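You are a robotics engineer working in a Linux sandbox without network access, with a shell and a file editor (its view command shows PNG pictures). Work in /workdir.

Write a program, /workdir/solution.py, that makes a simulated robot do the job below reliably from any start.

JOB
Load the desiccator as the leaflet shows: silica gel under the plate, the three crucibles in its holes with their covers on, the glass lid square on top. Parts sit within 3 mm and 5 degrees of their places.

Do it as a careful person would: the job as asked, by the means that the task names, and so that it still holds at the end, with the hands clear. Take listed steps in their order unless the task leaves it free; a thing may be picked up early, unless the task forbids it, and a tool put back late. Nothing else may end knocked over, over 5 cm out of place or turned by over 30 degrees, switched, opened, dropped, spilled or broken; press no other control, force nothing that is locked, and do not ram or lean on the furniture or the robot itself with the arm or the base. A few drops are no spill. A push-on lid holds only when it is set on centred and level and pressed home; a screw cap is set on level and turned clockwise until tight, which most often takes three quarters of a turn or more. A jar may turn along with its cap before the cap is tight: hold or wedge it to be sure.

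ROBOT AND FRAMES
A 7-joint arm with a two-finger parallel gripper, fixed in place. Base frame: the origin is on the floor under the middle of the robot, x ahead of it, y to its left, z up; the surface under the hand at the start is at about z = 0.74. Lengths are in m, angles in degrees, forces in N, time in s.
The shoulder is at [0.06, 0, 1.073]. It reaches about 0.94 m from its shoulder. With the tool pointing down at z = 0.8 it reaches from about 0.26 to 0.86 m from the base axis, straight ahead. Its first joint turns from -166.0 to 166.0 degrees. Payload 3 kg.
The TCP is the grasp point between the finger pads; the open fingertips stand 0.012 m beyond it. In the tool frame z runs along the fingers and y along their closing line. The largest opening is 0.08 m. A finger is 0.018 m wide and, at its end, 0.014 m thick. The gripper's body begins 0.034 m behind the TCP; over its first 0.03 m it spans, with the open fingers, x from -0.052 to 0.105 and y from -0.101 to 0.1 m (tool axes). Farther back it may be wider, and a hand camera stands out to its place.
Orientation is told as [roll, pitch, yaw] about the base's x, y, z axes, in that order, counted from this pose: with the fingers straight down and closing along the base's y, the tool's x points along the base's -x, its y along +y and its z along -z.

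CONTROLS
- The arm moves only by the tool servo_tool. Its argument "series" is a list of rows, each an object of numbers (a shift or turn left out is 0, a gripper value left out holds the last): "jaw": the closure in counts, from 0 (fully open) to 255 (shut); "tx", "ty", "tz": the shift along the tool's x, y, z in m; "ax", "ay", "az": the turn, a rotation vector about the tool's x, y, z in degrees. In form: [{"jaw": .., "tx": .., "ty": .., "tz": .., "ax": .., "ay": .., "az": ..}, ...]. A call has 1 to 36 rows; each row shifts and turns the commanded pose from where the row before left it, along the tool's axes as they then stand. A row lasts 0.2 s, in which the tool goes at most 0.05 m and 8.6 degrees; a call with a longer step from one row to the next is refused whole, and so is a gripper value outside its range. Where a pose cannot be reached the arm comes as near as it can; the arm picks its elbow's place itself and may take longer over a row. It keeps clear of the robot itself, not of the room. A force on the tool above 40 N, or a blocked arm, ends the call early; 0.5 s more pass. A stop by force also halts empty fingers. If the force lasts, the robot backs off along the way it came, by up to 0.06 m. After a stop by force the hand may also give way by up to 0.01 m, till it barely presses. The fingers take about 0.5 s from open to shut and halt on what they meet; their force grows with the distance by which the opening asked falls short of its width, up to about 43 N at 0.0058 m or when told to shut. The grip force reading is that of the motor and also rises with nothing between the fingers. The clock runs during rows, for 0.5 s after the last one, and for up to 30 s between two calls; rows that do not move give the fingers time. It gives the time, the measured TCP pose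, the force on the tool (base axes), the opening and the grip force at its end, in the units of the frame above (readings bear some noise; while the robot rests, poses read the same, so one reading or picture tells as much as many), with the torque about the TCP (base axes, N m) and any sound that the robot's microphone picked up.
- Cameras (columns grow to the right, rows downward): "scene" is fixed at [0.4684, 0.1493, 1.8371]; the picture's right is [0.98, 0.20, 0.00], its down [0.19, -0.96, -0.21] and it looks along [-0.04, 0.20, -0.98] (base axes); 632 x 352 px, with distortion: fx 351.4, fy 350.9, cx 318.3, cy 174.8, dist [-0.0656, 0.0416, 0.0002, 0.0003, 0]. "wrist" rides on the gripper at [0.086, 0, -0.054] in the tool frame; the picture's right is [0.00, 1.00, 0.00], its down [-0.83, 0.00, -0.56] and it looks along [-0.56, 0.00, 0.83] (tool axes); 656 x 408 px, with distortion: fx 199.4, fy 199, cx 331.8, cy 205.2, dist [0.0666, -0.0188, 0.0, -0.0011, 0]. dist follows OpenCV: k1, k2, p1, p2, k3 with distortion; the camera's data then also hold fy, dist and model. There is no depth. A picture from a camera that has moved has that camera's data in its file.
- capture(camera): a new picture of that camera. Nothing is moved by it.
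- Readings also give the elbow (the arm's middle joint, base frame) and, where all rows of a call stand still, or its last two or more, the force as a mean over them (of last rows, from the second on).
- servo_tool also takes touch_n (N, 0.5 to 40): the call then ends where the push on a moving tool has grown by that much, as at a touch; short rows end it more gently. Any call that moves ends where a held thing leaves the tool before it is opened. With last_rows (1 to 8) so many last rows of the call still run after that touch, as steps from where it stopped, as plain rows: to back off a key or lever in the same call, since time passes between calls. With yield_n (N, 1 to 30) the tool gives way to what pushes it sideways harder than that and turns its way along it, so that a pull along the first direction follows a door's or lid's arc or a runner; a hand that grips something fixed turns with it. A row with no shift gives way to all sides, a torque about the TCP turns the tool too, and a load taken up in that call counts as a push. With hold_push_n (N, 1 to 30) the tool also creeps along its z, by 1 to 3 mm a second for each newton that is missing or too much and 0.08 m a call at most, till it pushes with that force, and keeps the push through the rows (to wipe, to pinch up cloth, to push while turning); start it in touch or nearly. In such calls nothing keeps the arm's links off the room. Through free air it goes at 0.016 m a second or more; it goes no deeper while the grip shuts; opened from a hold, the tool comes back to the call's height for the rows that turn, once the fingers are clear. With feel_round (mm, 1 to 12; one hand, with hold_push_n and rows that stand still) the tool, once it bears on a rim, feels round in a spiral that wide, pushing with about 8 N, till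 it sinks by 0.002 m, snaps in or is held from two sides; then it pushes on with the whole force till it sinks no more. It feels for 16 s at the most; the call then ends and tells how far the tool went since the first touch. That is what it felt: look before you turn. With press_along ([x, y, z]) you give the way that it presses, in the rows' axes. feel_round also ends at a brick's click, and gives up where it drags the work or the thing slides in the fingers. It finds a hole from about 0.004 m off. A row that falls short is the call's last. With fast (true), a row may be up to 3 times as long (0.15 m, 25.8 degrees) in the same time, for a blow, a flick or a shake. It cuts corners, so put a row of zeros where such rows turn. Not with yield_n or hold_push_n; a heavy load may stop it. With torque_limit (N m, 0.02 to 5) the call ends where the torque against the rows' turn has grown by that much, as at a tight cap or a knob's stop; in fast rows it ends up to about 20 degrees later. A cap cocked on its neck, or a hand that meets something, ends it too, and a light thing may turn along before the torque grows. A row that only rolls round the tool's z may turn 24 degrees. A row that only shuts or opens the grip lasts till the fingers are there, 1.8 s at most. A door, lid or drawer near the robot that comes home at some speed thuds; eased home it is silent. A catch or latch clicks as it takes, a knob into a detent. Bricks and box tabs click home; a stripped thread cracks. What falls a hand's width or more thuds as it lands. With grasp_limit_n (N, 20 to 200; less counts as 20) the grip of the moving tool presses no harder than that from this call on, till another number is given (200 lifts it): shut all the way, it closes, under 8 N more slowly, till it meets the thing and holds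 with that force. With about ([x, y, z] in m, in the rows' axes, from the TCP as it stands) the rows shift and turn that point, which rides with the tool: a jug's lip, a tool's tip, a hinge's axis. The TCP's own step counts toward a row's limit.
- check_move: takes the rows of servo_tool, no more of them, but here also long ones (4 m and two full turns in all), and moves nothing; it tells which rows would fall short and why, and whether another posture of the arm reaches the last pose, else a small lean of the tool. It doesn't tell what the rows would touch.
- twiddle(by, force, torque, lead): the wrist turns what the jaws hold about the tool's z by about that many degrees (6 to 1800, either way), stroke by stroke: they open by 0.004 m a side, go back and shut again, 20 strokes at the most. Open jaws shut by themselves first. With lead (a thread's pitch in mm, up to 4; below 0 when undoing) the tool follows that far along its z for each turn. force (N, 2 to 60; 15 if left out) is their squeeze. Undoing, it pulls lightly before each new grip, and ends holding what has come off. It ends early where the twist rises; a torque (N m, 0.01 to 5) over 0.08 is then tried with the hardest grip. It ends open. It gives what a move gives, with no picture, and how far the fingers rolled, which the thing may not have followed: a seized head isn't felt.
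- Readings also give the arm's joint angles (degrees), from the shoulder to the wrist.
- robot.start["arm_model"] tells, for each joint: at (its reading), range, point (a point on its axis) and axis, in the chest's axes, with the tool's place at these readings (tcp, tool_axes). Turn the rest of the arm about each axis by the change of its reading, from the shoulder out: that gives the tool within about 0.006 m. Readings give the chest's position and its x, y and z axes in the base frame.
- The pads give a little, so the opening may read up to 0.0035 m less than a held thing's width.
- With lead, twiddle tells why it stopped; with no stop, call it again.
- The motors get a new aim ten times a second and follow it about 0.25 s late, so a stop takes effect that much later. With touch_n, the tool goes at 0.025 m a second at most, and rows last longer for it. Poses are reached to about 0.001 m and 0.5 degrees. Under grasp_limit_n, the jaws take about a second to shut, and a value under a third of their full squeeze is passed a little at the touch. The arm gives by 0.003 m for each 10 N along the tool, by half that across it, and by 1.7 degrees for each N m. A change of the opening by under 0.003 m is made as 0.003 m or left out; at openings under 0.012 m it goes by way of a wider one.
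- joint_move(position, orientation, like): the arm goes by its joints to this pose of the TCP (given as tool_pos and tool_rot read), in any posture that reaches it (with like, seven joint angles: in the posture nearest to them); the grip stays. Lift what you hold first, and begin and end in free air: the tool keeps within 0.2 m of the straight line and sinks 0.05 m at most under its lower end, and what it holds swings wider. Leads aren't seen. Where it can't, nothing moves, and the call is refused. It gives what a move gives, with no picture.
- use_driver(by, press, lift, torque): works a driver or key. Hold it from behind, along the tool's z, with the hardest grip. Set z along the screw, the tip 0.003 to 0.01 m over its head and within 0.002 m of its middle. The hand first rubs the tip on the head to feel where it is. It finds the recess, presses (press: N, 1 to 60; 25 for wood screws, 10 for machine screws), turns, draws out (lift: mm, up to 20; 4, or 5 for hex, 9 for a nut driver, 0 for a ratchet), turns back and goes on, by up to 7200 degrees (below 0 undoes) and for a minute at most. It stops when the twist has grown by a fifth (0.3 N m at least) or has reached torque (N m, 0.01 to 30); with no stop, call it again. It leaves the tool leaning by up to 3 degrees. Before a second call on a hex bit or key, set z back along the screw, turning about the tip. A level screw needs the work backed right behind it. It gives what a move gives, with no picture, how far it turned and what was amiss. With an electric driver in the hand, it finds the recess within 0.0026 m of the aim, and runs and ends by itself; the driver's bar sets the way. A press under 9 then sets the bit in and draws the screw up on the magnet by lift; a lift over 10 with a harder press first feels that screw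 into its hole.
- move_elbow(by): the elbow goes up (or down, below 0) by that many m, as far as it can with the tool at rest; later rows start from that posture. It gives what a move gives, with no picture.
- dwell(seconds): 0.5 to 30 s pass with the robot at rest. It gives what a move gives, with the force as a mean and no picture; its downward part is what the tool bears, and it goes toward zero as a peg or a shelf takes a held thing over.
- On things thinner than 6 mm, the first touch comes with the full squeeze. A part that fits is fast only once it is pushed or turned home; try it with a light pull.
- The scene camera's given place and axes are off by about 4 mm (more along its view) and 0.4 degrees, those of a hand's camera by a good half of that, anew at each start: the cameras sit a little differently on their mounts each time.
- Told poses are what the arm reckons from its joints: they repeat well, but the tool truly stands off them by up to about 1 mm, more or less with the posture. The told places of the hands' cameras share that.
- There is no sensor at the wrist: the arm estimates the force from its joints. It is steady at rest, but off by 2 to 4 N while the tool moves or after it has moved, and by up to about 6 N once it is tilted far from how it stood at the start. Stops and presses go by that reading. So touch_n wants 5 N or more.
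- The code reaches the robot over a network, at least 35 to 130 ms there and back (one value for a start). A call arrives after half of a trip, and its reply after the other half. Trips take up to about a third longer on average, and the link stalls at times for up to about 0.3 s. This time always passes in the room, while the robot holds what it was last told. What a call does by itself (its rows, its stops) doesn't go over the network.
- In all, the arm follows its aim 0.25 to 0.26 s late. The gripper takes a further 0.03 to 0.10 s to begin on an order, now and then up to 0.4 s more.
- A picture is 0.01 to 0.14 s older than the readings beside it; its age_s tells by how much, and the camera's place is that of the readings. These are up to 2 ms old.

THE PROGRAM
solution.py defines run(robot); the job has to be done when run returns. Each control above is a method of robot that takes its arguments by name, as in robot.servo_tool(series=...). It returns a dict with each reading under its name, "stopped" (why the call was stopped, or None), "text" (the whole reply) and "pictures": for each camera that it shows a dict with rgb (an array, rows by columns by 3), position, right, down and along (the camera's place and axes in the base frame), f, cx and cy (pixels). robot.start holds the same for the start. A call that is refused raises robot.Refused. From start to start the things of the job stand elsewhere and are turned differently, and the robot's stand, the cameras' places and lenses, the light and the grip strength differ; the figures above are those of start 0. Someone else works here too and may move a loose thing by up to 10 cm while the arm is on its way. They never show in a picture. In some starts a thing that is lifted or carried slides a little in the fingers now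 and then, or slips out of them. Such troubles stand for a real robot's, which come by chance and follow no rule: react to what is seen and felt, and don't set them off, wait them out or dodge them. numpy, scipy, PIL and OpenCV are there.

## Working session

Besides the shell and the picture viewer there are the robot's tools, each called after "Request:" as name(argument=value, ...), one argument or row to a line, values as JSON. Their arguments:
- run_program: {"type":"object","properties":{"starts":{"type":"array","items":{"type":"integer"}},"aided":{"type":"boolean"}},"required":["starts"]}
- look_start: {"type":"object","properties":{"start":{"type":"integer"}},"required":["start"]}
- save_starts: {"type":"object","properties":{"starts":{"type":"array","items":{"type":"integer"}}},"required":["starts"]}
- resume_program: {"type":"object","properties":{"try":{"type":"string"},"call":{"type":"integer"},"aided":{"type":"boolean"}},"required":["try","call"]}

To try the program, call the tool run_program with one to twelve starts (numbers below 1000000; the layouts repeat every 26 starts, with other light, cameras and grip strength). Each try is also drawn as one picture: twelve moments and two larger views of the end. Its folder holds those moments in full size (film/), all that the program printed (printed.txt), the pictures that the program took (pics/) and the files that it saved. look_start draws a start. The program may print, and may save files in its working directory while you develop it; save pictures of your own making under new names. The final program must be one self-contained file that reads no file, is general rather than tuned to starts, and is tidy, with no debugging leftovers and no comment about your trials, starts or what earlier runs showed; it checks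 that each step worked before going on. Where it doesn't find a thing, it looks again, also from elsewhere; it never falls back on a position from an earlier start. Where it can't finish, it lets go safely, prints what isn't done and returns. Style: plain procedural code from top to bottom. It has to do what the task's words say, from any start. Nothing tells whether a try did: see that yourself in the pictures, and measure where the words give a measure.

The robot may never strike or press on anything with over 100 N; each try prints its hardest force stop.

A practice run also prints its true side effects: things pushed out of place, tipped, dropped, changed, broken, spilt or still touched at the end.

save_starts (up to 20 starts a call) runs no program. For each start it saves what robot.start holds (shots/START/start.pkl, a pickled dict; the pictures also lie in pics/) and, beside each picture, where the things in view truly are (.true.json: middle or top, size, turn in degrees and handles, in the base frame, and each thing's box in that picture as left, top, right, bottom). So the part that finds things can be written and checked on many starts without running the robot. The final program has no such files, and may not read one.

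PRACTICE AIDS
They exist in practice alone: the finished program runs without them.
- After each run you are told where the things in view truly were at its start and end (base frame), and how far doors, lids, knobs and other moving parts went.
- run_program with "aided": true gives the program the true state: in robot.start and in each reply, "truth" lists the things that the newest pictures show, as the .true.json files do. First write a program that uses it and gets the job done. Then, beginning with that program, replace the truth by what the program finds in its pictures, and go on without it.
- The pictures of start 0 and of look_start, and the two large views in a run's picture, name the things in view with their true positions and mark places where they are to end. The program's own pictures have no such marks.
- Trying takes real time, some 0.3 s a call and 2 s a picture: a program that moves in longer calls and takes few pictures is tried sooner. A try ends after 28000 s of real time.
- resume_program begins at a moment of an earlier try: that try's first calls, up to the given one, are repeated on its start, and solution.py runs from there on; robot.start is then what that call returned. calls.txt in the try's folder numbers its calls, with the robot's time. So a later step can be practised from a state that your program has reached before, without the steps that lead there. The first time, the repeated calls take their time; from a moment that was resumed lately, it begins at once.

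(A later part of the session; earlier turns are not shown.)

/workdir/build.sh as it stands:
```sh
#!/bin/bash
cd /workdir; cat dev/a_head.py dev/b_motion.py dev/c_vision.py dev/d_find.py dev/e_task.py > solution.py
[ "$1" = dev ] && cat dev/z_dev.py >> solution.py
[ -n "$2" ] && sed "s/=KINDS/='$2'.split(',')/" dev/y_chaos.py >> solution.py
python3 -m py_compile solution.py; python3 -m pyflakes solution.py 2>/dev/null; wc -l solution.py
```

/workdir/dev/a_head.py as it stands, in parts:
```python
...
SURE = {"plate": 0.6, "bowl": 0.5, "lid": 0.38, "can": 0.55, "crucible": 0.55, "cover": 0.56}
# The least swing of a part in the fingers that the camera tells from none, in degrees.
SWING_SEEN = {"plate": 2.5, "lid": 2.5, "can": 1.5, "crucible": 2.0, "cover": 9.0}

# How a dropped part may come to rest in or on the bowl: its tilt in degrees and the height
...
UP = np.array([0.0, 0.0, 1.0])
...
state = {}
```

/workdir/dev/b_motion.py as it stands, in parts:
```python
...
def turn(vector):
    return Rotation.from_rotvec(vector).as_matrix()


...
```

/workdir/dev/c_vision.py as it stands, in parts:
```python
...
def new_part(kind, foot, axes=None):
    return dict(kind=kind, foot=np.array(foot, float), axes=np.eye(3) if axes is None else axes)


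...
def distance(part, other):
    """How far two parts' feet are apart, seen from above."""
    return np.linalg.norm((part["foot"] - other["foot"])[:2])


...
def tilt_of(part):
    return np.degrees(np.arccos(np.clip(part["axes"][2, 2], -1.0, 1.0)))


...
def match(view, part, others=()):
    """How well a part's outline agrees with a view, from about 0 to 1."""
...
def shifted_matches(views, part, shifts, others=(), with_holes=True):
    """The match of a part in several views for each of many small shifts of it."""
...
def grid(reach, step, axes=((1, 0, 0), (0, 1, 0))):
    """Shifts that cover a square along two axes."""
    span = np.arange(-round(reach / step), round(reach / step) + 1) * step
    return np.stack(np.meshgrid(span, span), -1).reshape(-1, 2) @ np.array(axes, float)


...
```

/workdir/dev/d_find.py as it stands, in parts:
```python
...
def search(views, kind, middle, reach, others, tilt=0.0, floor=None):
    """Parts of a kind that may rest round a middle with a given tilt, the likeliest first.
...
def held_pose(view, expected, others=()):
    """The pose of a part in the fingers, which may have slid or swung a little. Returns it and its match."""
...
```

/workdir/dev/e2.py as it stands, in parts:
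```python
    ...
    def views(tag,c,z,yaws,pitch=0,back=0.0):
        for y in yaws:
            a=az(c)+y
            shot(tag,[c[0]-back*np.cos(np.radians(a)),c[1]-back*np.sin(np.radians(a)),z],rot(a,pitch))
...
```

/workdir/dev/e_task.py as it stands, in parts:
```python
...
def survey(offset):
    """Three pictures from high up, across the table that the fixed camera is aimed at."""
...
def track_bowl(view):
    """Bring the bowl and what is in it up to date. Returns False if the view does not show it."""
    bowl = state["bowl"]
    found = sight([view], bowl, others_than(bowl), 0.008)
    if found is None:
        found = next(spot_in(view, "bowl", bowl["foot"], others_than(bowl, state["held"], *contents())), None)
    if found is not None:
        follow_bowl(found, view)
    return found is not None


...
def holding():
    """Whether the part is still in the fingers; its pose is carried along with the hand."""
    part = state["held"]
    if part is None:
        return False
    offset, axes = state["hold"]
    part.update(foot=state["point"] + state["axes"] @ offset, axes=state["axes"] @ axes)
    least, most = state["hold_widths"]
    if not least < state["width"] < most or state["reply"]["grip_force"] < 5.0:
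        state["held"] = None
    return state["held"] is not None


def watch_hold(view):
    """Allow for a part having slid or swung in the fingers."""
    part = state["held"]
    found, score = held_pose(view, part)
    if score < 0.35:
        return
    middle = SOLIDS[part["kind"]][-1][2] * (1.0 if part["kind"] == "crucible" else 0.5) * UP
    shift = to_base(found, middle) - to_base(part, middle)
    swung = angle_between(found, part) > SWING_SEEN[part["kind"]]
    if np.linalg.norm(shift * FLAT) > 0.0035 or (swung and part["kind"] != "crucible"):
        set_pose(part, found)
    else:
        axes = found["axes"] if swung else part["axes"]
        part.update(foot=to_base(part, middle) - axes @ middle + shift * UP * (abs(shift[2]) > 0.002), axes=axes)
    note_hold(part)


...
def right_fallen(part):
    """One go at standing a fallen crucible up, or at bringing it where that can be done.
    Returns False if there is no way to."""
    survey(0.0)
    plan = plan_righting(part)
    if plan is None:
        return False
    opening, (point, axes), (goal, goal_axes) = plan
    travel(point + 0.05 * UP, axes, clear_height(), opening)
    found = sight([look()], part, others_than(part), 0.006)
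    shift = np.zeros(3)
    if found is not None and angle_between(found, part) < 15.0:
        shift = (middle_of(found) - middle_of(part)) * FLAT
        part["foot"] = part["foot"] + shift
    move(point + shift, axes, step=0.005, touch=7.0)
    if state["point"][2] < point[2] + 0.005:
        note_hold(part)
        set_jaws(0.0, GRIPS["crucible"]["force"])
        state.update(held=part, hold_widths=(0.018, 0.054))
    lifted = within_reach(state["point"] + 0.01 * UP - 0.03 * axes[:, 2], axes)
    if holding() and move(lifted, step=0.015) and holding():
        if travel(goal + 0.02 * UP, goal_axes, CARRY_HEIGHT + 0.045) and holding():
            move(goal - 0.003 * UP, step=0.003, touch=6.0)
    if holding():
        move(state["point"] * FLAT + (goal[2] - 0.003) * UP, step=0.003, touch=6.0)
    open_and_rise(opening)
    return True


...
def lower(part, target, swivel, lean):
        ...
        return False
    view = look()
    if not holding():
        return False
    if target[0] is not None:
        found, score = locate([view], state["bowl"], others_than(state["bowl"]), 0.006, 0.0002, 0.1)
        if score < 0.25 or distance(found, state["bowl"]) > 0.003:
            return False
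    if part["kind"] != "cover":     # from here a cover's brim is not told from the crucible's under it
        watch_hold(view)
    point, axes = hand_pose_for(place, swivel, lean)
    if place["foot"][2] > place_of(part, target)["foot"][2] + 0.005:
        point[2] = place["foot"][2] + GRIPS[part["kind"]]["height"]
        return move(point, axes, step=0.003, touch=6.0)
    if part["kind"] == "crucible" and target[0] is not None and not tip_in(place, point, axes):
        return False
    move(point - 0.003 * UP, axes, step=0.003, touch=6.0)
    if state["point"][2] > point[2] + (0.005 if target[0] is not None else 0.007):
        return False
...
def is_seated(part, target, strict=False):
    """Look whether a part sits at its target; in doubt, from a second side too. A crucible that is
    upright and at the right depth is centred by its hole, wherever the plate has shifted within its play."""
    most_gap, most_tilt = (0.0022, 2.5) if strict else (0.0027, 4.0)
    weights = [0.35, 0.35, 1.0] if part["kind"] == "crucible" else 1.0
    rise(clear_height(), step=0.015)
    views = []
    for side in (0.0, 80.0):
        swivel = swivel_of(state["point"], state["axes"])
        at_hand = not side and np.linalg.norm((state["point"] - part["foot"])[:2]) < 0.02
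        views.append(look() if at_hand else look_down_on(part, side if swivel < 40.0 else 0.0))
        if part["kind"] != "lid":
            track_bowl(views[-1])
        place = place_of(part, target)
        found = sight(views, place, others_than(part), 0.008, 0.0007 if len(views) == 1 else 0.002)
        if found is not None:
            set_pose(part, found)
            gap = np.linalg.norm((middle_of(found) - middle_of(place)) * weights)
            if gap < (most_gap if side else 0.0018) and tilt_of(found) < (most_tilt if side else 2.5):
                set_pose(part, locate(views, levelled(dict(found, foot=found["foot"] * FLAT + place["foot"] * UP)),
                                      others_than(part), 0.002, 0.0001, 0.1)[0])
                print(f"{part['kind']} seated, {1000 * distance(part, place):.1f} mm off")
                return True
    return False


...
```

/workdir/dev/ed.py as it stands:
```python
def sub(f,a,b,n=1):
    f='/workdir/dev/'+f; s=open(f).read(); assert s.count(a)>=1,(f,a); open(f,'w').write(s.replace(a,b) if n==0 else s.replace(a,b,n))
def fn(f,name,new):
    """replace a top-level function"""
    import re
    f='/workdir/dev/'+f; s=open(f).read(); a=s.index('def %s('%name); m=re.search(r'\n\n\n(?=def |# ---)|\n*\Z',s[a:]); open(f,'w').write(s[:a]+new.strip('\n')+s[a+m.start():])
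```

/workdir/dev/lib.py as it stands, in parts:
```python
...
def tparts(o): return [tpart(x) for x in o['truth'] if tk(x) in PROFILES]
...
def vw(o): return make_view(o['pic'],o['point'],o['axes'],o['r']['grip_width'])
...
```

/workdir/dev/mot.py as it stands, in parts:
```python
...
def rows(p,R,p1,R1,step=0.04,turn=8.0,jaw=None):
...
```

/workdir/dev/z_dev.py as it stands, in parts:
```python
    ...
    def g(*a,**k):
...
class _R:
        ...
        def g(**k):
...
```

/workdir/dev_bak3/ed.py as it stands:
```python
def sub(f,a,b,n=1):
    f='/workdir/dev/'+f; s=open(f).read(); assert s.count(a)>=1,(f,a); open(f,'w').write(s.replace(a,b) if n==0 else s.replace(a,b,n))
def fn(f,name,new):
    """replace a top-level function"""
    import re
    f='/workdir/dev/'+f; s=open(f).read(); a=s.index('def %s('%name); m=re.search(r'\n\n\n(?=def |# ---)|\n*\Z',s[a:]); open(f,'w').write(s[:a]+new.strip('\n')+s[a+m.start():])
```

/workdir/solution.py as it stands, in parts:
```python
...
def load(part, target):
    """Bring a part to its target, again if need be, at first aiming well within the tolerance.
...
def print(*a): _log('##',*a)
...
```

Request:
run_program(
  starts=[107,108,115,105],
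  aided=true,
)

```text
start 107: the program ran to its end; ended at 378 s after 239 calls; force stops 0; side effects: none; picture: runs/038_start107/film.png
truly, at the start (base frame, m): desiccator bowl middle [0.62, 0.345, 0.783], turned -47.0 degrees; silica gel can middle [0.859, 0.028, 0.759], turned 44.0 degrees; porcelain plate middle [0.337, 0.458, 0.77], turned -34.0 degrees; crucible middle [0.761, 0.239, 0.764], turned -45.0 degrees; crucible cover middle [0.69, 0.085, 0.753], turned 139.0 degrees; crucible middle [0.812, 0.188, 0.764], turned -45.0 degrees; crucible cover middle [0.752, 0.129, 0.755], turned -45.0 degrees; crucible middle [0.863, 0.137, 0.764], turned -45.0 degrees; crucible cover middle [0.805, 0.076, 0.755], turned -45.0 degrees; desiccator lid middle [0.494, 0.572, 0.783], turned -54.0 degrees; desiccator tray middle [0.423, 0.52, 0.745], turned -54.0 degrees
truly, at the end (base frame, m): desiccator bowl middle [0.62, 0.345, 0.783], turned -47.0 degrees; porcelain plate middle [0.621, 0.345, 0.812], turned -61.0 degrees; crucible middle [0.588, 0.365, 0.794], turned -81.0 degrees; crucible cover middle [0.588, 0.365, 0.819], turned 122.0 degrees; crucible middle [0.62, 0.306, 0.794], turned 45.0 degrees; crucible cover middle [0.656, 0.363, 0.819], turned -24.0 degrees; crucible cover middle [0.621, 0.306, 0.819], turned -23.0 degrees; desiccator lid middle [0.62, 0.345, 0.865], turned -75.0 degrees; desiccator tray middle [0.423, 0.52, 0.745], turned -54.0 degrees
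cru 37.7/0 cru 39.0/1 cru 39.4/0 cov 37.7/0 cov 40.2/0 cov 39.0/1 lid 0.0/0 pla 1.0/0 can 1.4/0
cpu 47 pics 75 pick_up:9 find_again:1 hunt:1 ['The desiccator is loaded.']

start 108: the program ran to its end; ended at 334 s after 223 calls; force stops 0; side effects: none; picture: runs/038_start108/film.png
truly, at the start (base frame, m): desiccator bowl middle [0.474, 0.411, 0.783], turned -38.0 degrees; silica gel can middle [0.878, 0.115, 0.755], turned -17.0 degrees; porcelain plate middle [0.221, 0.485, 0.77], turned -25.0 degrees; crucible middle [0.619, 0.31, 0.764], turned -45.0 degrees; crucible cover middle [0.539, 0.24, 0.755], turned 64.0 degrees; crucible middle [0.67, 0.259, 0.764], turned -45.0 degrees; crucible cover middle [0.611, 0.199, 0.755], turned -45.0 degrees; crucible middle [0.721, 0.208, 0.764], turned -45.0 degrees; crucible cover middle [0.663, 0.147, 0.755], turned -45.0 degrees; desiccator lid middle [0.358, 0.623, 0.783], turned -45.0 degrees; crucible tray middle [0.665, 0.205, 0.745], turned -45.0 degrees
truly, at the end (base frame, m): desiccator bowl middle [0.474, 0.411, 0.783], turned -38.0 degrees; porcelain plate middle [0.474, 0.412, 0.812], turned -52.0 degrees; crucible cover middle [0.506, 0.437, 0.819], turned 45.0 degrees; crucible cover middle [0.439, 0.428, 0.819], turned -31.0 degrees; crucible cover middle [0.48, 0.375, 0.819], turned -17.0 degrees; desiccator lid middle [0.473, 0.412, 0.865], turned -64.0 degrees; desiccator tray middle [0.296, 0.56, 0.745], turned -45.0 degrees; crucible tray middle [0.665, 0.205, 0.745], turned -45.0 degrees
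cru 39.4/0 cru 37.5/1 cru 39.8/1 cov 41.2/1 cov 38.9/0 cov 36.5/1 lid 1.4/0 pla 1.0/0 can 1.0/0
cpu 43 pics 69 pick_up:9 ['The desiccator is loaded.']

start 115: the program ran to its end; ended at 411 s after 252 calls; force stops 0; side effects: none; picture: runs/038_start115/film.png
truly, at the start (base frame, m): desiccator bowl middle [0.708, -0.081, 0.783], turned -110.0 degrees; silica gel can middle [0.699, -0.483, 0.759], turned -93.0 degrees; porcelain plate middle [0.611, 0.197, 0.77], turned -69.0 degrees; crucible middle [0.753, -0.276, 0.764], turned -93.0 degrees; crucible cover middle [0.67, -0.269, 0.755], turned -93.0 degrees; crucible middle [0.749, -0.347, 0.764], turned -93.0 degrees; crucible cover middle [0.665, -0.343, 0.755], turned -93.0 degrees; crucible middle [0.745, -0.419, 0.764], turned -93.0 degrees; crucible cover middle [0.661, -0.416, 0.755], turned -93.0 degrees; desiccator lid middle [0.805, 0.201, 0.783], turned -89.0 degrees
truly, at the end (base frame, m): desiccator bowl middle [0.708, -0.081, 0.783], turned -110.0 degrees; porcelain plate middle [0.708, -0.079, 0.812], turned -96.0 degrees; crucible middle [0.685, -0.111, 0.794], turned -7.0 degrees; crucible cover middle [0.747, -0.083, 0.819], turned -43.0 degrees; crucible middle [0.692, -0.044, 0.794], turned -130.0 degrees; crucible cover middle [0.687, -0.111, 0.819], turned -57.0 degrees; crucible cover middle [0.693, -0.044, 0.819], turned -62.0 degrees; desiccator lid middle [0.708, -0.081, 0.865], turned -111.0 degrees; desiccator tray middle [0.717, 0.199, 0.745], turned -89.0 degrees
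cru 37.8/1 cru 40.3/0 cru 39.1/0 cov 39.1/0 cov 36.6/1 cov 39.9/0 lid 0.0/0 pla 2.0/0 can 1.0/0
cpu 48 pics 78 pick_up:9 slide_can:1 find_again:1 hunt:1 ['The desiccator is loaded.']

start 105: the program ran to its end; ended at 378 s after 244 calls; force stops 0; side effects: none; picture: runs/038_start105/film.png
truly, at the start (base frame, m): desiccator bowl middle [0.503, 0.501, 0.783], turned -32.0 degrees; silica gel can middle [0.885, 0.156, 0.755], turned -30.0 degrees; porcelain plate middle [0.227, 0.577, 0.77], turned -15.0 degrees; crucible middle [0.655, 0.345, 0.764], turned -45.0 degrees; crucible cover middle [0.518, 0.247, 0.751], turned -119.0 degrees; crucible middle [0.706, 0.294, 0.764], turned -45.0 degrees; crucible cover middle [0.646, 0.235, 0.755], turned -45.0 degrees; crucible middle [0.757, 0.243, 0.764], turned -45.0 degrees; crucible cover middle [0.699, 0.182, 0.755], turned -45.0 degrees; desiccator lid middle [0.338, 0.736, 0.783], turned -35.0 degrees
truly, at the end (base frame, m): desiccator bowl middle [0.502, 0.502, 0.783], turned -33.0 degrees; porcelain plate middle [0.501, 0.503, 0.812], turned -40.0 degrees; crucible cover middle [0.526, 0.533, 0.819], turned -98.0 degrees; crucible middle [0.514, 0.466, 0.794], turned 51.0 degrees; crucible cover middle [0.514, 0.467, 0.819], turned -13.0 degrees; crucible middle [0.462, 0.51, 0.794], turned -73.0 degrees; crucible cover middle [0.463, 0.51, 0.819], turned -16.0 degrees; desiccator lid middle [0.502, 0.502, 0.865], turned -55.0 degrees; desiccator tray middle [0.287, 0.664, 0.745], turned -35.0 degrees
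cru 39.2/0 cru 37.9/1 cru 40.8/1 cov 39.2/0 cov 37.0/1 cov 39.8/1 lid 0.0/0 pla 1.4/0 can 2.2/0
cpu 45 pics 74 pick_up:10 find_again:1 hunt:1 ['The desiccator is loaded.']
```

```bash
cd /workdir; cp dev_bak3/solution_final1.py solution.py; cat runs/037_start108/pics/$(ls runs/037_start108/pics | grep wrist.json | tail -1); echo; python3 - <<'EOF'
import json,glob,numpy as np
for run,b in (('037_start108',(.474,.411)),('037_start107',(.62,.345)),('037_start115',(.708,-.081))):
    out=[]
    for f in sorted(glob.glob(f'runs/{run}/pics/*wrist.json'))[38:]:
        j=json.load(open(f)); p=np.array(j['position']); A=np.array([j['right'],j['down'],j['along']]).T
        T=np.array([[0,1,0],[-.83,0,-.56],[-.56,0,.83]]).T; R=A@T.T; t=p-R@[.086,0,-.054]
        d=np.hypot(t[0]-b[0],t[1]-b[1])
        out.append('%s:%s%d'%(f.split('/')[-1][:3],'B' if d<.06 else '-',(t[2]-.74)*1000))
    print(run,' '.join(out))
EOF
```

```text
{"position": [0.4129, 0.3509, 1.0069], "right": [-0.7089, 0.7053, 0.0011], "down": [0.5808, 0.583, 0.5682], "along": [0.4001, 0.4035, -0.8229], "f": 199.4, "cx": 331.8, "cy": 205.2, "fy": 199.0, "dist": [0.0666, -0.0188, 0.0, -0.0011, 0], "model": "radial", "age_s": 0.054}
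037_start108 133:-47 139:B159 141:B136 145:B147 149:-97 151:-45 158:-189 160:-189 163:-97 166:-45 171:B157 173:B99 182:B143 186:B146 189:-93 193:-94 196:-45 201:B157 203:B99 212:B143 216:-96 219:-46 224:B157 226:B99 235:B143 238:B145 240:B148 242:B146 246:-79 248:-27 253:B138 255:B111 261:B143 265:-79 267:-27 272:B139 275:B106 280:B143 283:B147 285:B146 287:B146 290:B147 293:B140 295:B89 300:-137 302:-99 308:B146 310:B146 312:B146 315:B126 317:B76 325:B143 328:B146 330:-189 334:-75 336:-22 341:B137 343:B110 348:B143 353:-80 355:-27 360:B138 362:B108 367:B143 370:B146 372:B146 376:-125 378:-74 383:B186 385:B177 389:B213
037_start107 133:-46 138:B156 141:B100 150:B144 154:-95 156:-46 162:B157 164:B98 173:B143 176:B146 178:B146 182:-78 184:-27 189:B139 192:B110 197:B143 201:-76 206:-75 208:-25 213:B138 216:B110 221:B143 225:-79 228:-27 233:B140 235:B106 240:B143 244:B146 246:B146 248:B146 250:B146 254:B139 256:B91 261:-138 263:-99 269:B146 271:B146 273:B147 276:B126 279:B77 286:B143 289:-190 292:-75 295:-23 300:-138 302:-100 308:-190 311:-74 313:-23 318:B138 320:B111 326:B143 329:B145 332:B146 335:-125 337:-75 342:B185 344:B176 349:B214
037_start115 138:B156 140:B100 149:B143 154:-95 157:-190 159:-190 163:-95 165:-45 170:B156 173:B100 181:B144 185:B147 187:B146 190:-80 192:-27 198:B137 200:B111 205:B144 210:-81 212:-28 217:B139 219:B111 225:B144 229:-80 231:-28 237:B137 239:B109 244:B146 247:B146 249:B146 251:B147 253:B147 256:B140 259:B90 264:-137 266:-100 272:B147 274:B147 276:B147 279:B126 281:B77 289:B143 292:-188 295:-75 297:-22 303:B137 305:B112 310:B144 313:B146 315:B147 317:B148 321:-125 323:-75 328:B184 330:B176 334:B213
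```

```bash
cd /workdir; python3 - <<'EOF'
import glob,re,collections
C=collections.Counter(); rows=[]
for f in sorted(glob.glob('runs/02[23]*/log.txt')+glob.glob('runs/03[2-8]*/log.txt')):
    L=open(f).read().split('\n')
    for i,l in enumerate(L):
        if l.strip().startswith('> put_down <cover') and '(<crucible' in l:
            t0=int(re.findall(r' t(\d+)>',l)[-1])
            j=next((k for k in range(i,len(L)) if '> is_seated <cover' in L[k]),None)
            if j is None: continue
            m=next(k for k in range(j,len(L)) if 'locate (<cover' in L[k])
            t1=int(re.findall(r' t(\d+)>',L[m])[-1])
            sw=any('watch_hold' in x and not re.search(r'\] 0 err',x) for x in L[i:j])
            if not sw: C[t0,t1]+=1
            if t1>=3 and not sw: rows.append((f[5:-8],i,t0,t1))
print(sorted(C.items())); print(rows)
EOF
```

```text
[((0, 0), 14), ((0, 1), 15), ((0, 2), 1), ((1, 0), 24), ((1, 1), 14), ((1, 2), 2), ((2, 0), 5), ((2, 1), 17), ((2, 2), 1), ((3, 1), 4), ((3, 2), 1), ((4, 1), 1), ((4, 2), 1), ((4, 3), 1), ((5, 0), 1), ((5, 3), 1), ((6, 2), 2)]
[('023_start24', 347, 4, 3), ('035_start0', 337, 5, 3)]
```

```bash
cd /workdir; sed -n 270,345p runs/035_start0/log.txt | grep -v "bowl \[" | sed -E 's/^ +//; s/, /,/g; s/crucible/c/g' | cut -c1-140
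```

```text
locate (<c [546.2,481.1,773.9] 0 err[1,-1,0] t1> 0.959)
locate (<c [546.2,481.2,773.9] 0 err[1,-1,0] t1> 0.9595)
locate (<c [546.5,481.4,773.2] 0 err[2,-1,-1] t1> 0.9431)
## c seated,1.1 mm off
< is_seated True t=230
> is_seated <c [480.9,464.8,773.2] 0 err[1,0,-1] t0> (<plate [517.5,455.4,785.2] 0 err[0,1,-1] t0> [-0.0195,-0.0338,-0.012])
pic 47 call 150
locate (<c [480.9,464.8,773.9] 0 err[1,0,0] t0> 0.9317)
locate (<c [481.4,464.8,773.7] 1 err[1,0,0] t0> 0.931)
locate (<c [481.2,465.1,773.2] 0 err[1,0,-1] t0> 0.9114)
## c seated,1.8 mm off
< is_seated True t=232
> load <cover [551.3,225.4,742.3] 8 err[0,0,0] t7> (<c [546.5,481.5,773.2] 0 err[1,-1,-1] t1> [0.0,0.0,0.034])
plan_grip (22.5 0)
> come_over <cover [551.3,225.4,742.3] 8 err[0,0,0] t7> 22.5 0
pic 48 call 153
locate (<cover [549.2,222.7,744.6] 0 err[-1,-1,3] t7> 0.6283)
locate (<cover [551.7,225.3,741.6] 7 err[1,0,0] t7> 0.809)
< come_over <cover [551.7,225.3,741.6] 7 err[1,0,0] t7> t=237
> pick_up <cover [551.7,225.3,741.6] 7 err[1,0,0] t7> 22.5 0 ()
pic 49 call 155
locate (<cover [551.2,224.6,741.7] 7 err[0,0,0] t7> 0.9054)
< pick_up True t=243
> put_down <cover [549.8,224.1,771.6] 7 err[-1,-1,30] t7> (<c [546.5,481.5,773.2] 0 err[1,-1,-1] t1> [0.0,0.0,0.034]) 0
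pic 50 call 160
held_pose (<cover [544.6,479.5,857.0] 1 err[-2,-2,1] t1> 0.5002)
watch_hold <cover [546.1,481.3,855.6] 0 err[0,0,0] t1> [0.0006,0.0,0.023] 0.0117 24.3
locate (<c [546.2,481.5,773.5] 0 err[1,-1,0] t1> 0.9322)
> lower <cover [546.1,481.3,855.6] 0 err[0,0,0] t1> (<c [546.2,481.5,773.5] 0 err[1,-1,0] t1> [0.0,0.0,0.034]) 0 0
pic 51 call 162
held_pose (<cover [547.2,481.6,830.9] 10 err[0,-2,3] t1> 0.8135)
watch_hold <cover [547.2,481.6,830.9] 10 err[0,-2,3] t1> [-0.0,-0.0003,0.02] 0.0117 23.9
move [0.5483,0.4841,0.8242] at [0.5486,0.4851,0.8301] stopped in row 10: the force on the tool changed by as much  [-0.1,0.4,0.4] 0.0117
move [0.5478,0.4836,0.8271] at [0.5483,0.4848,0.8301] None [-0.1,0.8,5.5] 0.0117
press_home [0.5483,0.4841,0.8272] [0.5483,0.4848,0.8301] [-0.1,0.8,5.5]
< lower True t=253
< put_down True t=255
> is_seated <cover [546.5,482.6,807.2] 2 err[0,0,-21] t1> (<c [546.2,481.5,773.5] 0 err[1,-1,0] t1> [0.0,0.0,0.034])
move [0.5483,0.4847,0.8867] at [0.5475,0.4836,0.8836] None [0.3,0.6,-1.2] 0.0216
pic 52 call 167
locate (<cover [546.4,482.8,807.6] 0 err[0,-1,0] t5> 0.7459)
locate (<cover [546.4,482.9,807.3] 5 err[1,-1,-1] t5> 0.8259)
pic 53 call 170
locate (<cover [547.1,483.4,806.4] 0 err[1,-1,-2] t5> 0.7002)
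locate (<cover [546.5,482.9,807.1] 5 err[1,0,-1] t5> 0.7995)
< is_seated False t=261
> retrieve <cover [546.5,482.9,807.1] 5 err[1,0,-1] t5> (<c [547.4,481.6,773.5] 0 err[2,1,0] t5> [0.0,0.0,0.034])
pic 54 call 172
locate (<cover [546.7,483.1,808.1] 0 err[1,-1,0] t5> 0.5959)
locate (<cover [547.5,484.1,805.8] 6 err[2,1,-2] t5> 0.8433)
< retrieve True t=264
plan_grip (-7.5 0)
> come_over <cover [547.5,484.1,805.8] 6 err[2,1,-2] t5> -7.5 0
pic 55 call 175
locate (<cover [546.3,482.8,807.3] 0 err[0,-1,-1] t5> 0.7093)
locate (<cover [546.3,482.8,807.3] 5 err[1,-1,-1] t5> 0.835)
< come_over <cover [546.3,482.8,807.3] 5 err[1,-1,-1] t5> t=267
> pick_up <cover [546.3,482.8,807.3] 5 err[1,-1,-1] t5> -7.5 0 ()
pic 56 call 177
locate (<cover [546.0,482.6,807.7] 5 err[1,-1,0] t5> 0.7092)
< pick_up True t=273
> put_down <cover [547.0,483.1,836.3] 5 err[2,0,28] t5> (<c [546.4,481.5,773.5] 0 err[1,0,0] t5> [0.0,0.0,0.034]) 0
pic 57 call 182
held_pose (<cover [545.7,479.8,857.2] 1 err[-1,-2,1] t0> 0.5953)
watch_hold <cover [546.8,481.5,855.3] 0 err[0,-1,-1] t0> [0.0006,-0.0,0.0238] 0.0117 22.8
locate (<c [547.4,482.5,773.5] 0 err[2,1,0] t5> 0.6959)
> lower <cover [546.8,481.5,855.3] 0 err[0,-1,-1] t0> (<c [547.4,482.5,773.5] 0 err[2,1,0] t5> [0.0,0.0,0.034]) 0 0
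pic 58 call 184
```

```bash
cd /workdir; python3 - <<'EOF'
import glob,re,collections
C=collections.Counter(); rows=[]
for f in sorted(glob.glob('runs/02[23]*/log.txt')+glob.glob('runs/03[2-8]*/log.txt')):
    L=open(f).read().split('\n')
    for i,l in enumerate(L):
        if l.strip().startswith('> is_seated <crucible'):
            j=next(k for k in range(i,len(L)) if '< is_seated' in L[k])
            ms=[re.search(r'\] (\d+) err.* t(\d+)> ([\d.-]+)',x) for x in L[i:j] if 'locate (<crucible' in x]
            ms=[m for m in ms if m]
            if len(ms)<2: continue
            ok='True' in L[j]; t=int(ms[-1].group(2)); C[t,ok]+=1
            if ok and t>=4: rows.append((f[5:-8],i,[m.groups() for m in ms]))
print(sorted(C.items()))
for r in rows: print(r)
EOF
```

```text
[((0, False), 4), ((0, True), 46), ((1, False), 2), ((1, True), 73), ((2, True), 21), ((3, False), 7), ((3, True), 6), ((4, False), 7), ((5, False), 1), ((7, False), 1), ((7, True), 1), ((40, False), 1), ((41, False), 1), ((77, False), 1)]
('036_start23', 3, [('0', '7', '0.6032'), ('3', '7', '0.6084'), ('0', '7', '0.5977')])
```

```bash
cd /workdir; python3 - <<'EOF'
import cv2,numpy as np
rows=[]
for run,ns in (('037_start108',(238,272,275,280,308)),('037_start107',(178,233,235,240,269)),('037_start115',(187,237,239,244,272))):
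    r=[]
    for n in ns:
        im=cv2.imread(f'runs/{run}/pics/{n:03d}_wrist.png')[::-1,::-1]
        c=im[408-330:408-330+150,328-75-4:328+75-4] if 0 else im[85:235,250:400]
        r.append(cv2.resize(c,None,fx=2,fy=2,interpolation=cv2.INTER_CUBIC))
    rows.append(np.hstack(r))
cv2.imwrite('view/a.png',np.vstack(rows))
EOF
```

```text
(no output)
```

View /workdir/view/a.png

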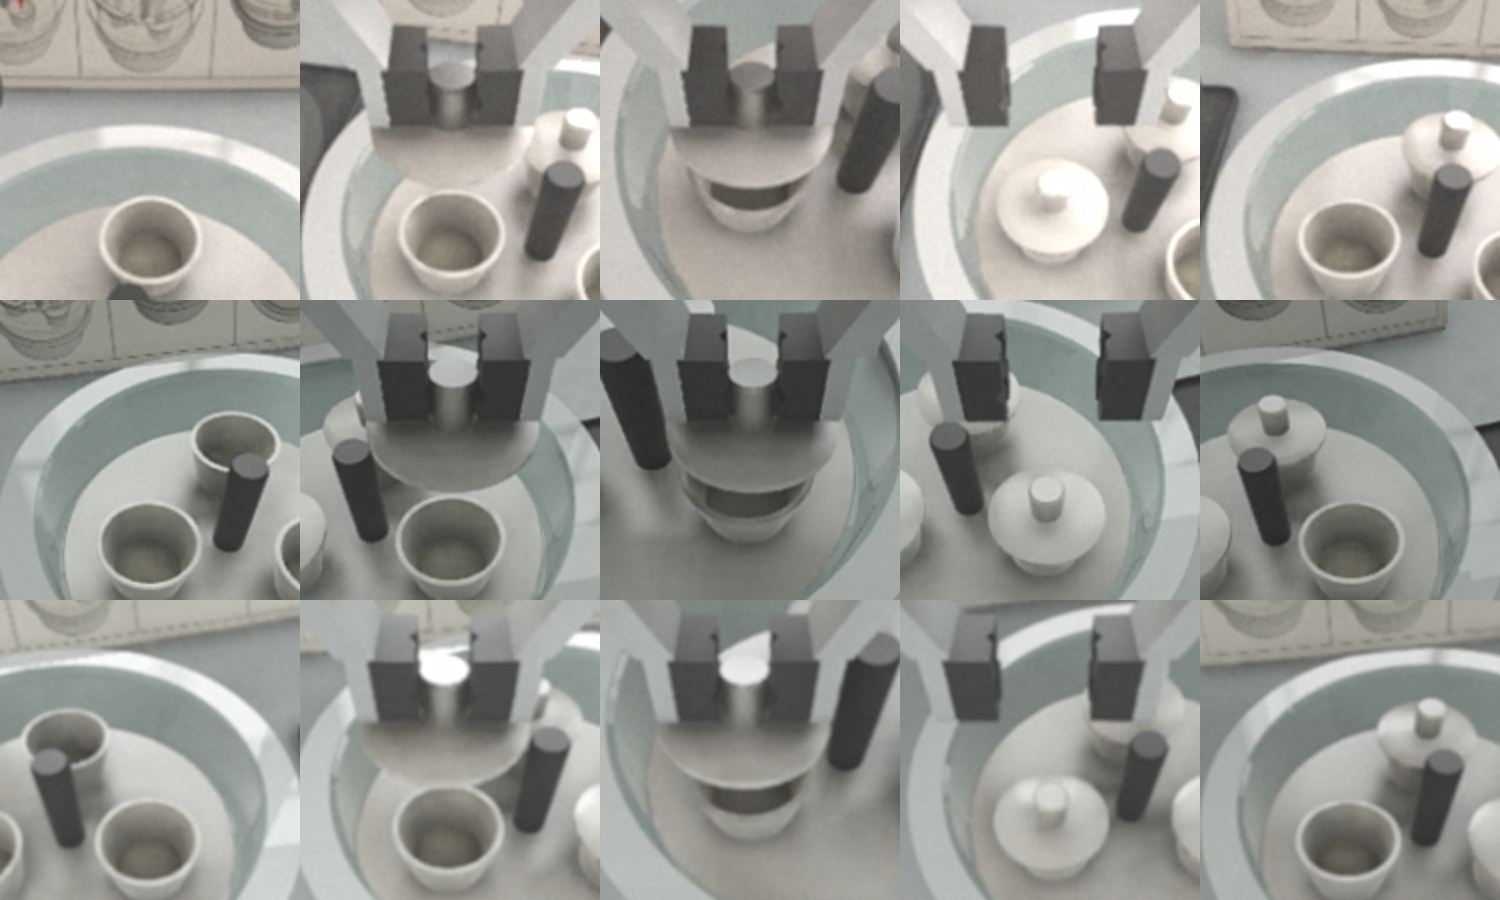

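```bash
cd /workdir; python3 - <<'EOF'
import json,glob,numpy as np
T=np.array([[0,1,0],[-.83,0,-.56],[-.56,0,.83]]).T; T=T/np.linalg.norm(T,axis=0)
for run,ns in (('037_start108',(253,255,272,275,280)),('037_start107',(213,216,233,235,240)),('037_start115',(217,219,237,239,244))):
    for n in ns:
        j=json.load(open(f'runs/{run}/pics/{n:03d}_wrist.json')); p=np.array(j['position']); A=np.array([j['right'],j['down'],j['along']]).T
        R=A@T.T; t=p-R@[.086,0,-.054]
        print(run,n,np.round(t*1000,1),'tilt x,y',np.round(np.degrees(R[2,:2]),1))
EOF
python3 - <<'EOF'
import glob,re,numpy as np
# corrections made at carry height for covers, in the logged runs
for f in sorted(glob.glob('/workdir/runs/02[23]*/log.txt')+glob.glob('/workdir/runs/03[2-8]*/log.txt')):
    L=open(f).read().split('\n')
    for i,l in enumerate(L):
        if l.startswith('  watch_hold <cover'):
            h=eval(re.findall(r'> (\[.*?\])',l)[0])
            if abs(h[2]-.0235)>.0018 or abs(h[0])>.0018 or not re.search(r'\] [01] err',l): print(f[14:-8],L[i-1].strip()[10:],l.strip()[11:100])
EOF
```

```text
037_start108 253 [505.8 435.1 879. ] tilt x,y [-0.3 -0.1]
037_start108 255 [505.7 435.4 851.4] tilt x,y [-0.3 -0.1]
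037_start108 272 [440.6 430.1 879.8] tilt x,y [-0.3  0.1]
037_start108 275 [442.3 432.7 846.8] tilt x,y [11.3  0.4]
037_start108 280 [441.4 432.  883.4] tilt x,y [11.   0.3]
037_start107 213 [591.1 365.9 878.8] tilt x,y [-0.5  0.2]
037_start107 216 [590.3 366.8 850.5] tilt x,y [-0.2 -0.2]
037_start107 233 [623.5 308.4 881. ] tilt x,y [-0.3  0.2]
037_start107 235 [626.3 309.6 846.2] tilt x,y [ 9.3 -1.2]
037_start107 240 [625.3 309.5 883.1] tilt x,y [ 9.2 -1.5]
037_start115 217 [ 686.8 -110.8  880. ] tilt x,y [-0.1  0.1]
037_start115 219 [ 686.6 -110.3  851.1] tilt x,y [-0.3 -0.3]
037_start115 237 [693.1 -43.3 877.6] tilt x,y [0.1 0.2]
037_start115 239 [695.7 -44.1 849.2] tilt x,y [8.9 2.3]
037_start115 244 [696.7 -44.1 886.7] tilt x,y [8.5 2.2]
022_start6 (<cover [511.4, 525.8, 856.7] 1 err[-2, -1, 1] t1> 0.6612) <cover [512.7, 527.6, 855.6] 0 err[0, 1, 0] t1> [0.0023, 0.0001, 0.0235] 0.0116 22.1
022_start6 (<cover [447.4, 522.4, 855.9] 10 err[0, 1, 1] t0> 0.6653) <cover [447.4, 522.4, 855.9] 10 err[0, 1, 1] t0> [-0.0028, 0.0007, 0.0224] 0.0119 21.6
022_start6 (<cover [484.5, 465.9, 858.7] 10 err[-3, -3, 4] t0> 0.7648) <cover [484.5, 465.9, 858.7] 10 err[-3, -3, 4] t0> [0.0003, 0.0003, 0.0189] 0.0116 22.4
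023_start8 (<cover [605.1, 601.5, 855.0] 0 err[0, -1, 0] t1> 0.6088) <cover [605.7, 601.5, 854.7] 0 err[1, 0, 0] t1> [0.0023, -0.0001, 0.0237] 0.0118 24.9
032_start0 (<cover [480.6, 463.0, 855.8] 6 err[0, -2, 2] t1> 0.7634) <cover [480.7, 463.6, 855.8] 0 err[1, 0, 2] t1> [0.0002, -0.0001, 0.0213] 0.0117 24.4
032_start2 (<cover [580.8, 534.4, 856.7] 2 err[-3, -3, 3] t1> 0.4398) <cover [580.8, 534.4, 856.7] 2 err[-3, -3, 3] t1> [0.0043, -0.0001, 0.0212] 0.0115 26.3
032_start2 (<cover [579.1, 535.9, 859.0] 0 err[-3, -3, 2] t1> 0.3792) <cover [579.1, 535.9, 859.0] 0 err[-3, -3, 2] t1> [0.0044, 0.0, 0.0196] 0.0115 26.6
032_start2 (<cover [587.6, 543.5, 850.9] 4 err[0, 1, -1] t1> 0.773) <cover [587.6, 543.5, 850.9] 4 err[0, 1, -1] t1> [-0.0005, 0.0009, 0.0231] 0.0115 26.0
032_start2 (<cover [580.8, 538.3, 857.5] 1 err[-1, -1, 1] t1> 0.6677) <cover [582.7, 540.0, 857.5] 0 err[1, 1, 1] t1> [0.0022, 0.0, 0.022] 0.0115 26.7
038_start108 (<cover [478.6, 375.1, 856.8] 8 err[-2, -1, 3] t1> 0.6835) <cover [479.6, 374.9, 856.7] 0 err[1, 0, 3] t1> [-0.0007, -0.0, 0.021] 0.0119 21.0
```

```bash
cd /workdir; cat > dev/t_hc2.py <<'EOF'
exec(open('/workdir/dev/lib.py').read())
import json
V=[]
for run in sorted(glob.glob('runs/02[2-3]*')+glob.glob('runs/03[2-58]*')):
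    if not os.path.exists(run+'/views.pkl'): continue
    L=open(run+'/log.txt').read().split('\n')
    pics=[int(L[i-2].split()[1]) for i,l in enumerate(L) if l.startswith('  watch_hold <cover') and L[i-2].strip().startswith('pic ')]
    if not pics: continue
    D=load(run)
    if run.startswith('runs/038'):
        o=D[0]; m0=o['A'].T@(o['point']-o['pic']['position']); m1=o['A'].T@o['axes']; st=run[9:]
        for n in {'start108':(253,272),'start107':(213,233),'start115':(217,237)}.get(st,()):
            f=f'runs/037_{st}/pics/{n:03d}_wrist'; j=json.load(open(f+'.json')); j['rgb']=cv2.imread(f+'.png')[...,::-1].copy()
            A=Rotation.from_matrix(np.array([j['right'],j['down'],j['along']]).T).as_matrix()
            V.append(dict(name=f'037_{st} {n}',pic=j,point=j['position']+A@m0,axes=A@m1,r=dict(grip_width=.0118),cal=D[-1]['cal'],t=None))
    for n in pics:
        o=D[n]; T=[p for p in tparts(o) if p['kind']=='cover']
        if not T: continue
        t=min(T,key=lambda p:np.linalg.norm(p['foot']-o['point']))
        if np.linalg.norm(t['foot']-o['point'])>0.035 or o['axes'][2,2]>-0.999: continue
        V.append(dict(name=f'{run[5:]} {n}',pic=o['pic'],point=o['point'],axes=o['axes'],r=dict(grip_width=o['r']['grip_width']),cal=o['cal'],t=t))
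pickle.dump(V,open('/tmp/cv.pkl','wb'))
E=np.array([[*((o['t']['foot']-o['point'])@o['axes']*1000),o['t']['tilt']] for o in V if o['t']])
print(len(E),E.mean(0).round(2),E.std(0).round(2),E.min(0).round(1),E.max(0).round(1))
EOF
python3 dev/t_hc2.py
cat > dev/t_hc3.py <<'EOF'
exec(open('/workdir/dev/lib.py').read())
V=pickle.load(open('/tmp/cv.pkl','rb')); R={}
for o in V:
    state['mount_error']=o['cal']; v=vw(o); A=o['axes']
    for case,(dx,dz,sw) in dict(none=(0,0,0),x4=(.004,0,0),z4=(0,-.004,0),sw12=(0,0,12),swm12=(0,0,-12)).items():
        S=turn(A[:,1]*np.radians(sw)); g=new_part('cover',o['point']+S@(-UP*.0235)+dx*A[:,0]+dz*A[:,2],S)
        f,m=held_pose(v,g)
        near=shifted_matches([v],g,grid(0.0015,0.0005,(A[:,0],A[:,2]))); sh=grid(0.0015,0.0005,(A[:,0],A[:,2]))[np.argmax(near)]
        u=match(v,new_part('cover',g['foot']+sh,S))
        R.setdefault(case,[]).append(m-u)
        if case=='none' and (tilt_of(f)>7 or o['t'] is None): print(o['name'],'tilt %.1f m %.2f held %.2f'%(tilt_of(f),m,u))
for k,r in R.items(): print(k,np.percentile(r,[0,10,50,90,98,100]).round(2))
EOF
python3 dev/t_hc3.py
```

```text
114 [-0.21  0.05 23.29  0.54] [0.72 0.46 0.71 0.53] [-2.3 -1.1 21.4  0. ] [ 1.7  1.1 24.9  2. ]
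022_start12 56 tilt 7.8 m 0.72 held 0.77
035_start18 61 tilt 8.4 m 0.51 held 0.43
037_start107 213 tilt 1.2 m 0.77 held 0.76
037_start107 233 tilt 2.5 m 0.70 held 0.72
037_start108 253 tilt 2.7 m 0.70 held 0.66
037_start108 272 tilt 5.8 m 0.56 held 0.47
037_start115 217 tilt 2.5 m 0.69 held 0.69
037_start115 237 tilt 1.6 m 0.63 held 0.62
038_start115 67 tilt 9.7 m 0.57 held 0.56
none [-0.31 -0.06  0.01  0.09  0.19  0.23]
x4 [-0.39 -0.11  0.16  0.41  0.58  0.69]
z4 [-0.1   0.11  0.27  0.5   0.59  0.64]
sw12 [-0.1   0.08  0.18  0.28  0.34  0.42]
swm12 [-0.15  0.08  0.23  0.32  0.38  0.44]
```

```bash
cd /workdir; cat > /tmp/p5.py <<'EOF'
exec(open('/workdir/dev/ed.py').read())
sub('a_head.py','''# The least swing of a part in the fingers that the camera tells from none, in degrees.
SWING_SEEN = {"plate": 2.5, "lid": 2.5, "can": 1.5, "crucible": 2.0, "cover": 9.0}
''','''# The least swing of a part in the fingers that the camera tells from none, in degrees. A cover shows
# too little of itself there to be measured; a bad hold on it is felt and seen when it is set down.
SWING_SEEN = {"plate": 2.5, "lid": 2.5, "can": 1.5, "crucible": 2.0}
''')
sub('e_task.py','''    if part["kind"] != "cover":     # from here a cover's brim is not told from the crucible's under it
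        watch_hold(view)
''','''    watch_hold(view)
''')
sub('e_task.py','''    part = state["held"]
    found, score = held_pose(view, part)
''','''    part = state["held"]
    if part["kind"] not in SWING_SEEN:
        return
    found, score = held_pose(view, part)
''')
sub('e_task.py','''< 5.0:
        state["held"] = None
''','''< 5.0:
        print(f"The {part['kind']} has left the fingers.")
        state["held"] = None
''')
sub('e_task.py','''        if found is None:
            return True
        as_planned''','''        if found is None:
            print(f"The {part['kind']} is not where it was.")
            return True
        as_planned''')
sub('e_task.py','''                print(f"{part['kind']} seated, {1000 * distance(part, place):.1f} mm off")
                return True
    return False
''','''                print(f"The {part['kind']} sits within {1000 * distance(part, place):.1f} mm of its place.")
                return True
    print(f"The {part['kind']} does not sit right.")
    return False
''')
sub('e_task.py','''    Returns False if there is no way to."""
    survey(0.0)
''','''    Returns False if there is no way to."""
    print("A crucible lies on its side.")
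    survey(0.0)
''')
EOF
python3 /tmp/p5.py; ./build.sh; python3 - <<'EOF'
import json,glob,numpy as np
for run,b in (('037_start105',(.503,.501)),('037_start112',(.575,.575)),('037_start104',(.516,.454)),('037_start111',(.62,.458))):
    out=[]
    for f in sorted(glob.glob(f'runs/{run}/pics/*wrist.json'))[18:]:
        j=json.load(open(f)); p=np.array(j['position']); A=np.array([j['right'],j['down'],j['along']]).T
        T=np.array([[0,1,0],[-.83,0,-.56],[-.56,0,.83]]).T; R=A@T.T; t=p-R@[.086,0,-.054]
        d=np.hypot(t[0]-b[0],t[1]-b[1]); tl=np.degrees(np.arccos(min(1,-R[2,2]/np.linalg.norm(R[:,2]))))
        out.append('%s:%s%d'%(f.split('/')[-1][:3],'B' if d<.06 else '-',(t[2]-.74)*1000)+('/%d'%tl if tl>2 else ''))
    print(run,' '.join(out))
EOF
```

```text
1647 solution.py
037_start105 061:-190 064:-190 068:-86/15 070:-33/15 077:-148/15 079:-99/15 085:-189 088:-190 091:-87/10 094:-33/10 100:B149/10 102:B99/10 107:B135/10 110:-98 113:-47 118:B157 121:B135 125:B147 129:-95 132:-190 134:-189 138:-96 140:-46 146:B155 148:B100 157:B143 160:B147 163:B147 166:B125/4 168:B76/5 176:B143 180:-95 182:-45 188:B156 190:B99/4 195:B156/4 197:B99/6 201:B155/7 204:B99/6 208:B156/7 210:B99/7 214:B155/7 217:B99/7 221:-155/7 223:-100/7 230:B189 232:B147 234:-188 236:-191 240:-95 242:-45 247:B156 249:B99 258:B144 261:B147 263:B148 265:B147 268:B147 271:B124/4 273:B77/4 280:B144 285:-95 287:-46 292:B157 294:B99 303:B144 306:B147 308:B147 311:-74 313:-22 319:B137 321:B111 327:B147 330:-78 332:-26 338:B136 340:B110 346:B146 349:-77 351:-27 357:B137 359:B111 364:B144 367:B146 369:B146 372:-125 375:-74 380:B186 382:B177 386:B213
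037_start112 049:-84 054:-119 064:-109 068:B171 071:-188 074:-191 076:-189 079:-190 081:-190 084:-189 086:-189 088:-190 092:-86/34 094:-34/34 101:-147/34 103:-99/34 109:-189 111:-189 115:-85 117:-33 123:B148 125:B99 130:B135 133:-97 136:-47 141:B158 143:B135 148:B146 151:-94/4 154:-46/4 159:B157/4 161:B99/7 170:B143/8 174:B146 176:B146 179:B125/7 181:B75/8 189:B143/4 194:-94 196:-46 201:B156 204:B99 212:B142 217:-94 219:-45 224:B157 226:B99 235:B142 238:B145 240:B146 244:-79/5 246:-26/5 251:B138/5 253:B109/5 260:B146/5 263:-78 265:-27 271:B137 273:B110 278:B143 282:-78 284:-27 290:B138 292:B110 297:B143 300:B146 302:B146 306:-122/29 308:-73/29 313:B184/29 315:B175/29 319:B212/29
037_start104 059:-86 064:-120 069:-111 073:B171 076:-189 079:-188 081:-189 084:-189 086:-189 089:-189 091:-189 093:-189 097:-86 099:-33 105:B149 108:B99 112:B135 116:-97 118:-46 124:B159 126:B135 131:B147 133:B146 138:-95 140:-46 146:B157 148:B99 157:B143 161:-95 164:-46 169:B156 171:B99 180:B143 184:B146 186:B146 189:B126/3 191:B77/3 199:B143 203:-94/4 208:-96 210:-46 215:B157 218:B100 226:B143 229:B146 232:B146 235:-76/8 237:-25/7 242:B138 245:B111 250:B144 254:-76 256:-27 262:B138 264:B110 269:B143 274:-75 276:-27 281:B138 283:B111 289:B144 292:B146 294:B146 297:-125 299:-75 304:B186 306:B177 311:B214
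037_start111 056:-189 058:-189 062:-84/10 064:-34/10 071:B148/10 073:B99/10 078:B136/10 081:B135 083:B136 088:-118/12 096:B136 100:-97 102:-47 108:B158 110:B136 115:B144 120:-95/4 125:-95/5 127:-44/4 133:-156/4 137:-205 140:-204 143:-96 148:-97/6 150:-46/6 154:-156/6 159:-206 161:-206 165:-96 167:-45 172:B156 175:B100 184:B143 188:-97 190:-45 196:B156 198:B100 207:B143 211:-96 213:-46 219:B157 221:B99 230:B143 233:B147 235:B146 237:B147 240:-73 243:-23 248:B139 250:B112 256:B146 260:-80 262:-27 267:B137 269:B111 275:B143 279:-80 281:-27 286:B137 289:B110 294:B144 297:B146 299:B147 302:-126 304:-75 310:B185 312:B177 316:B214
```

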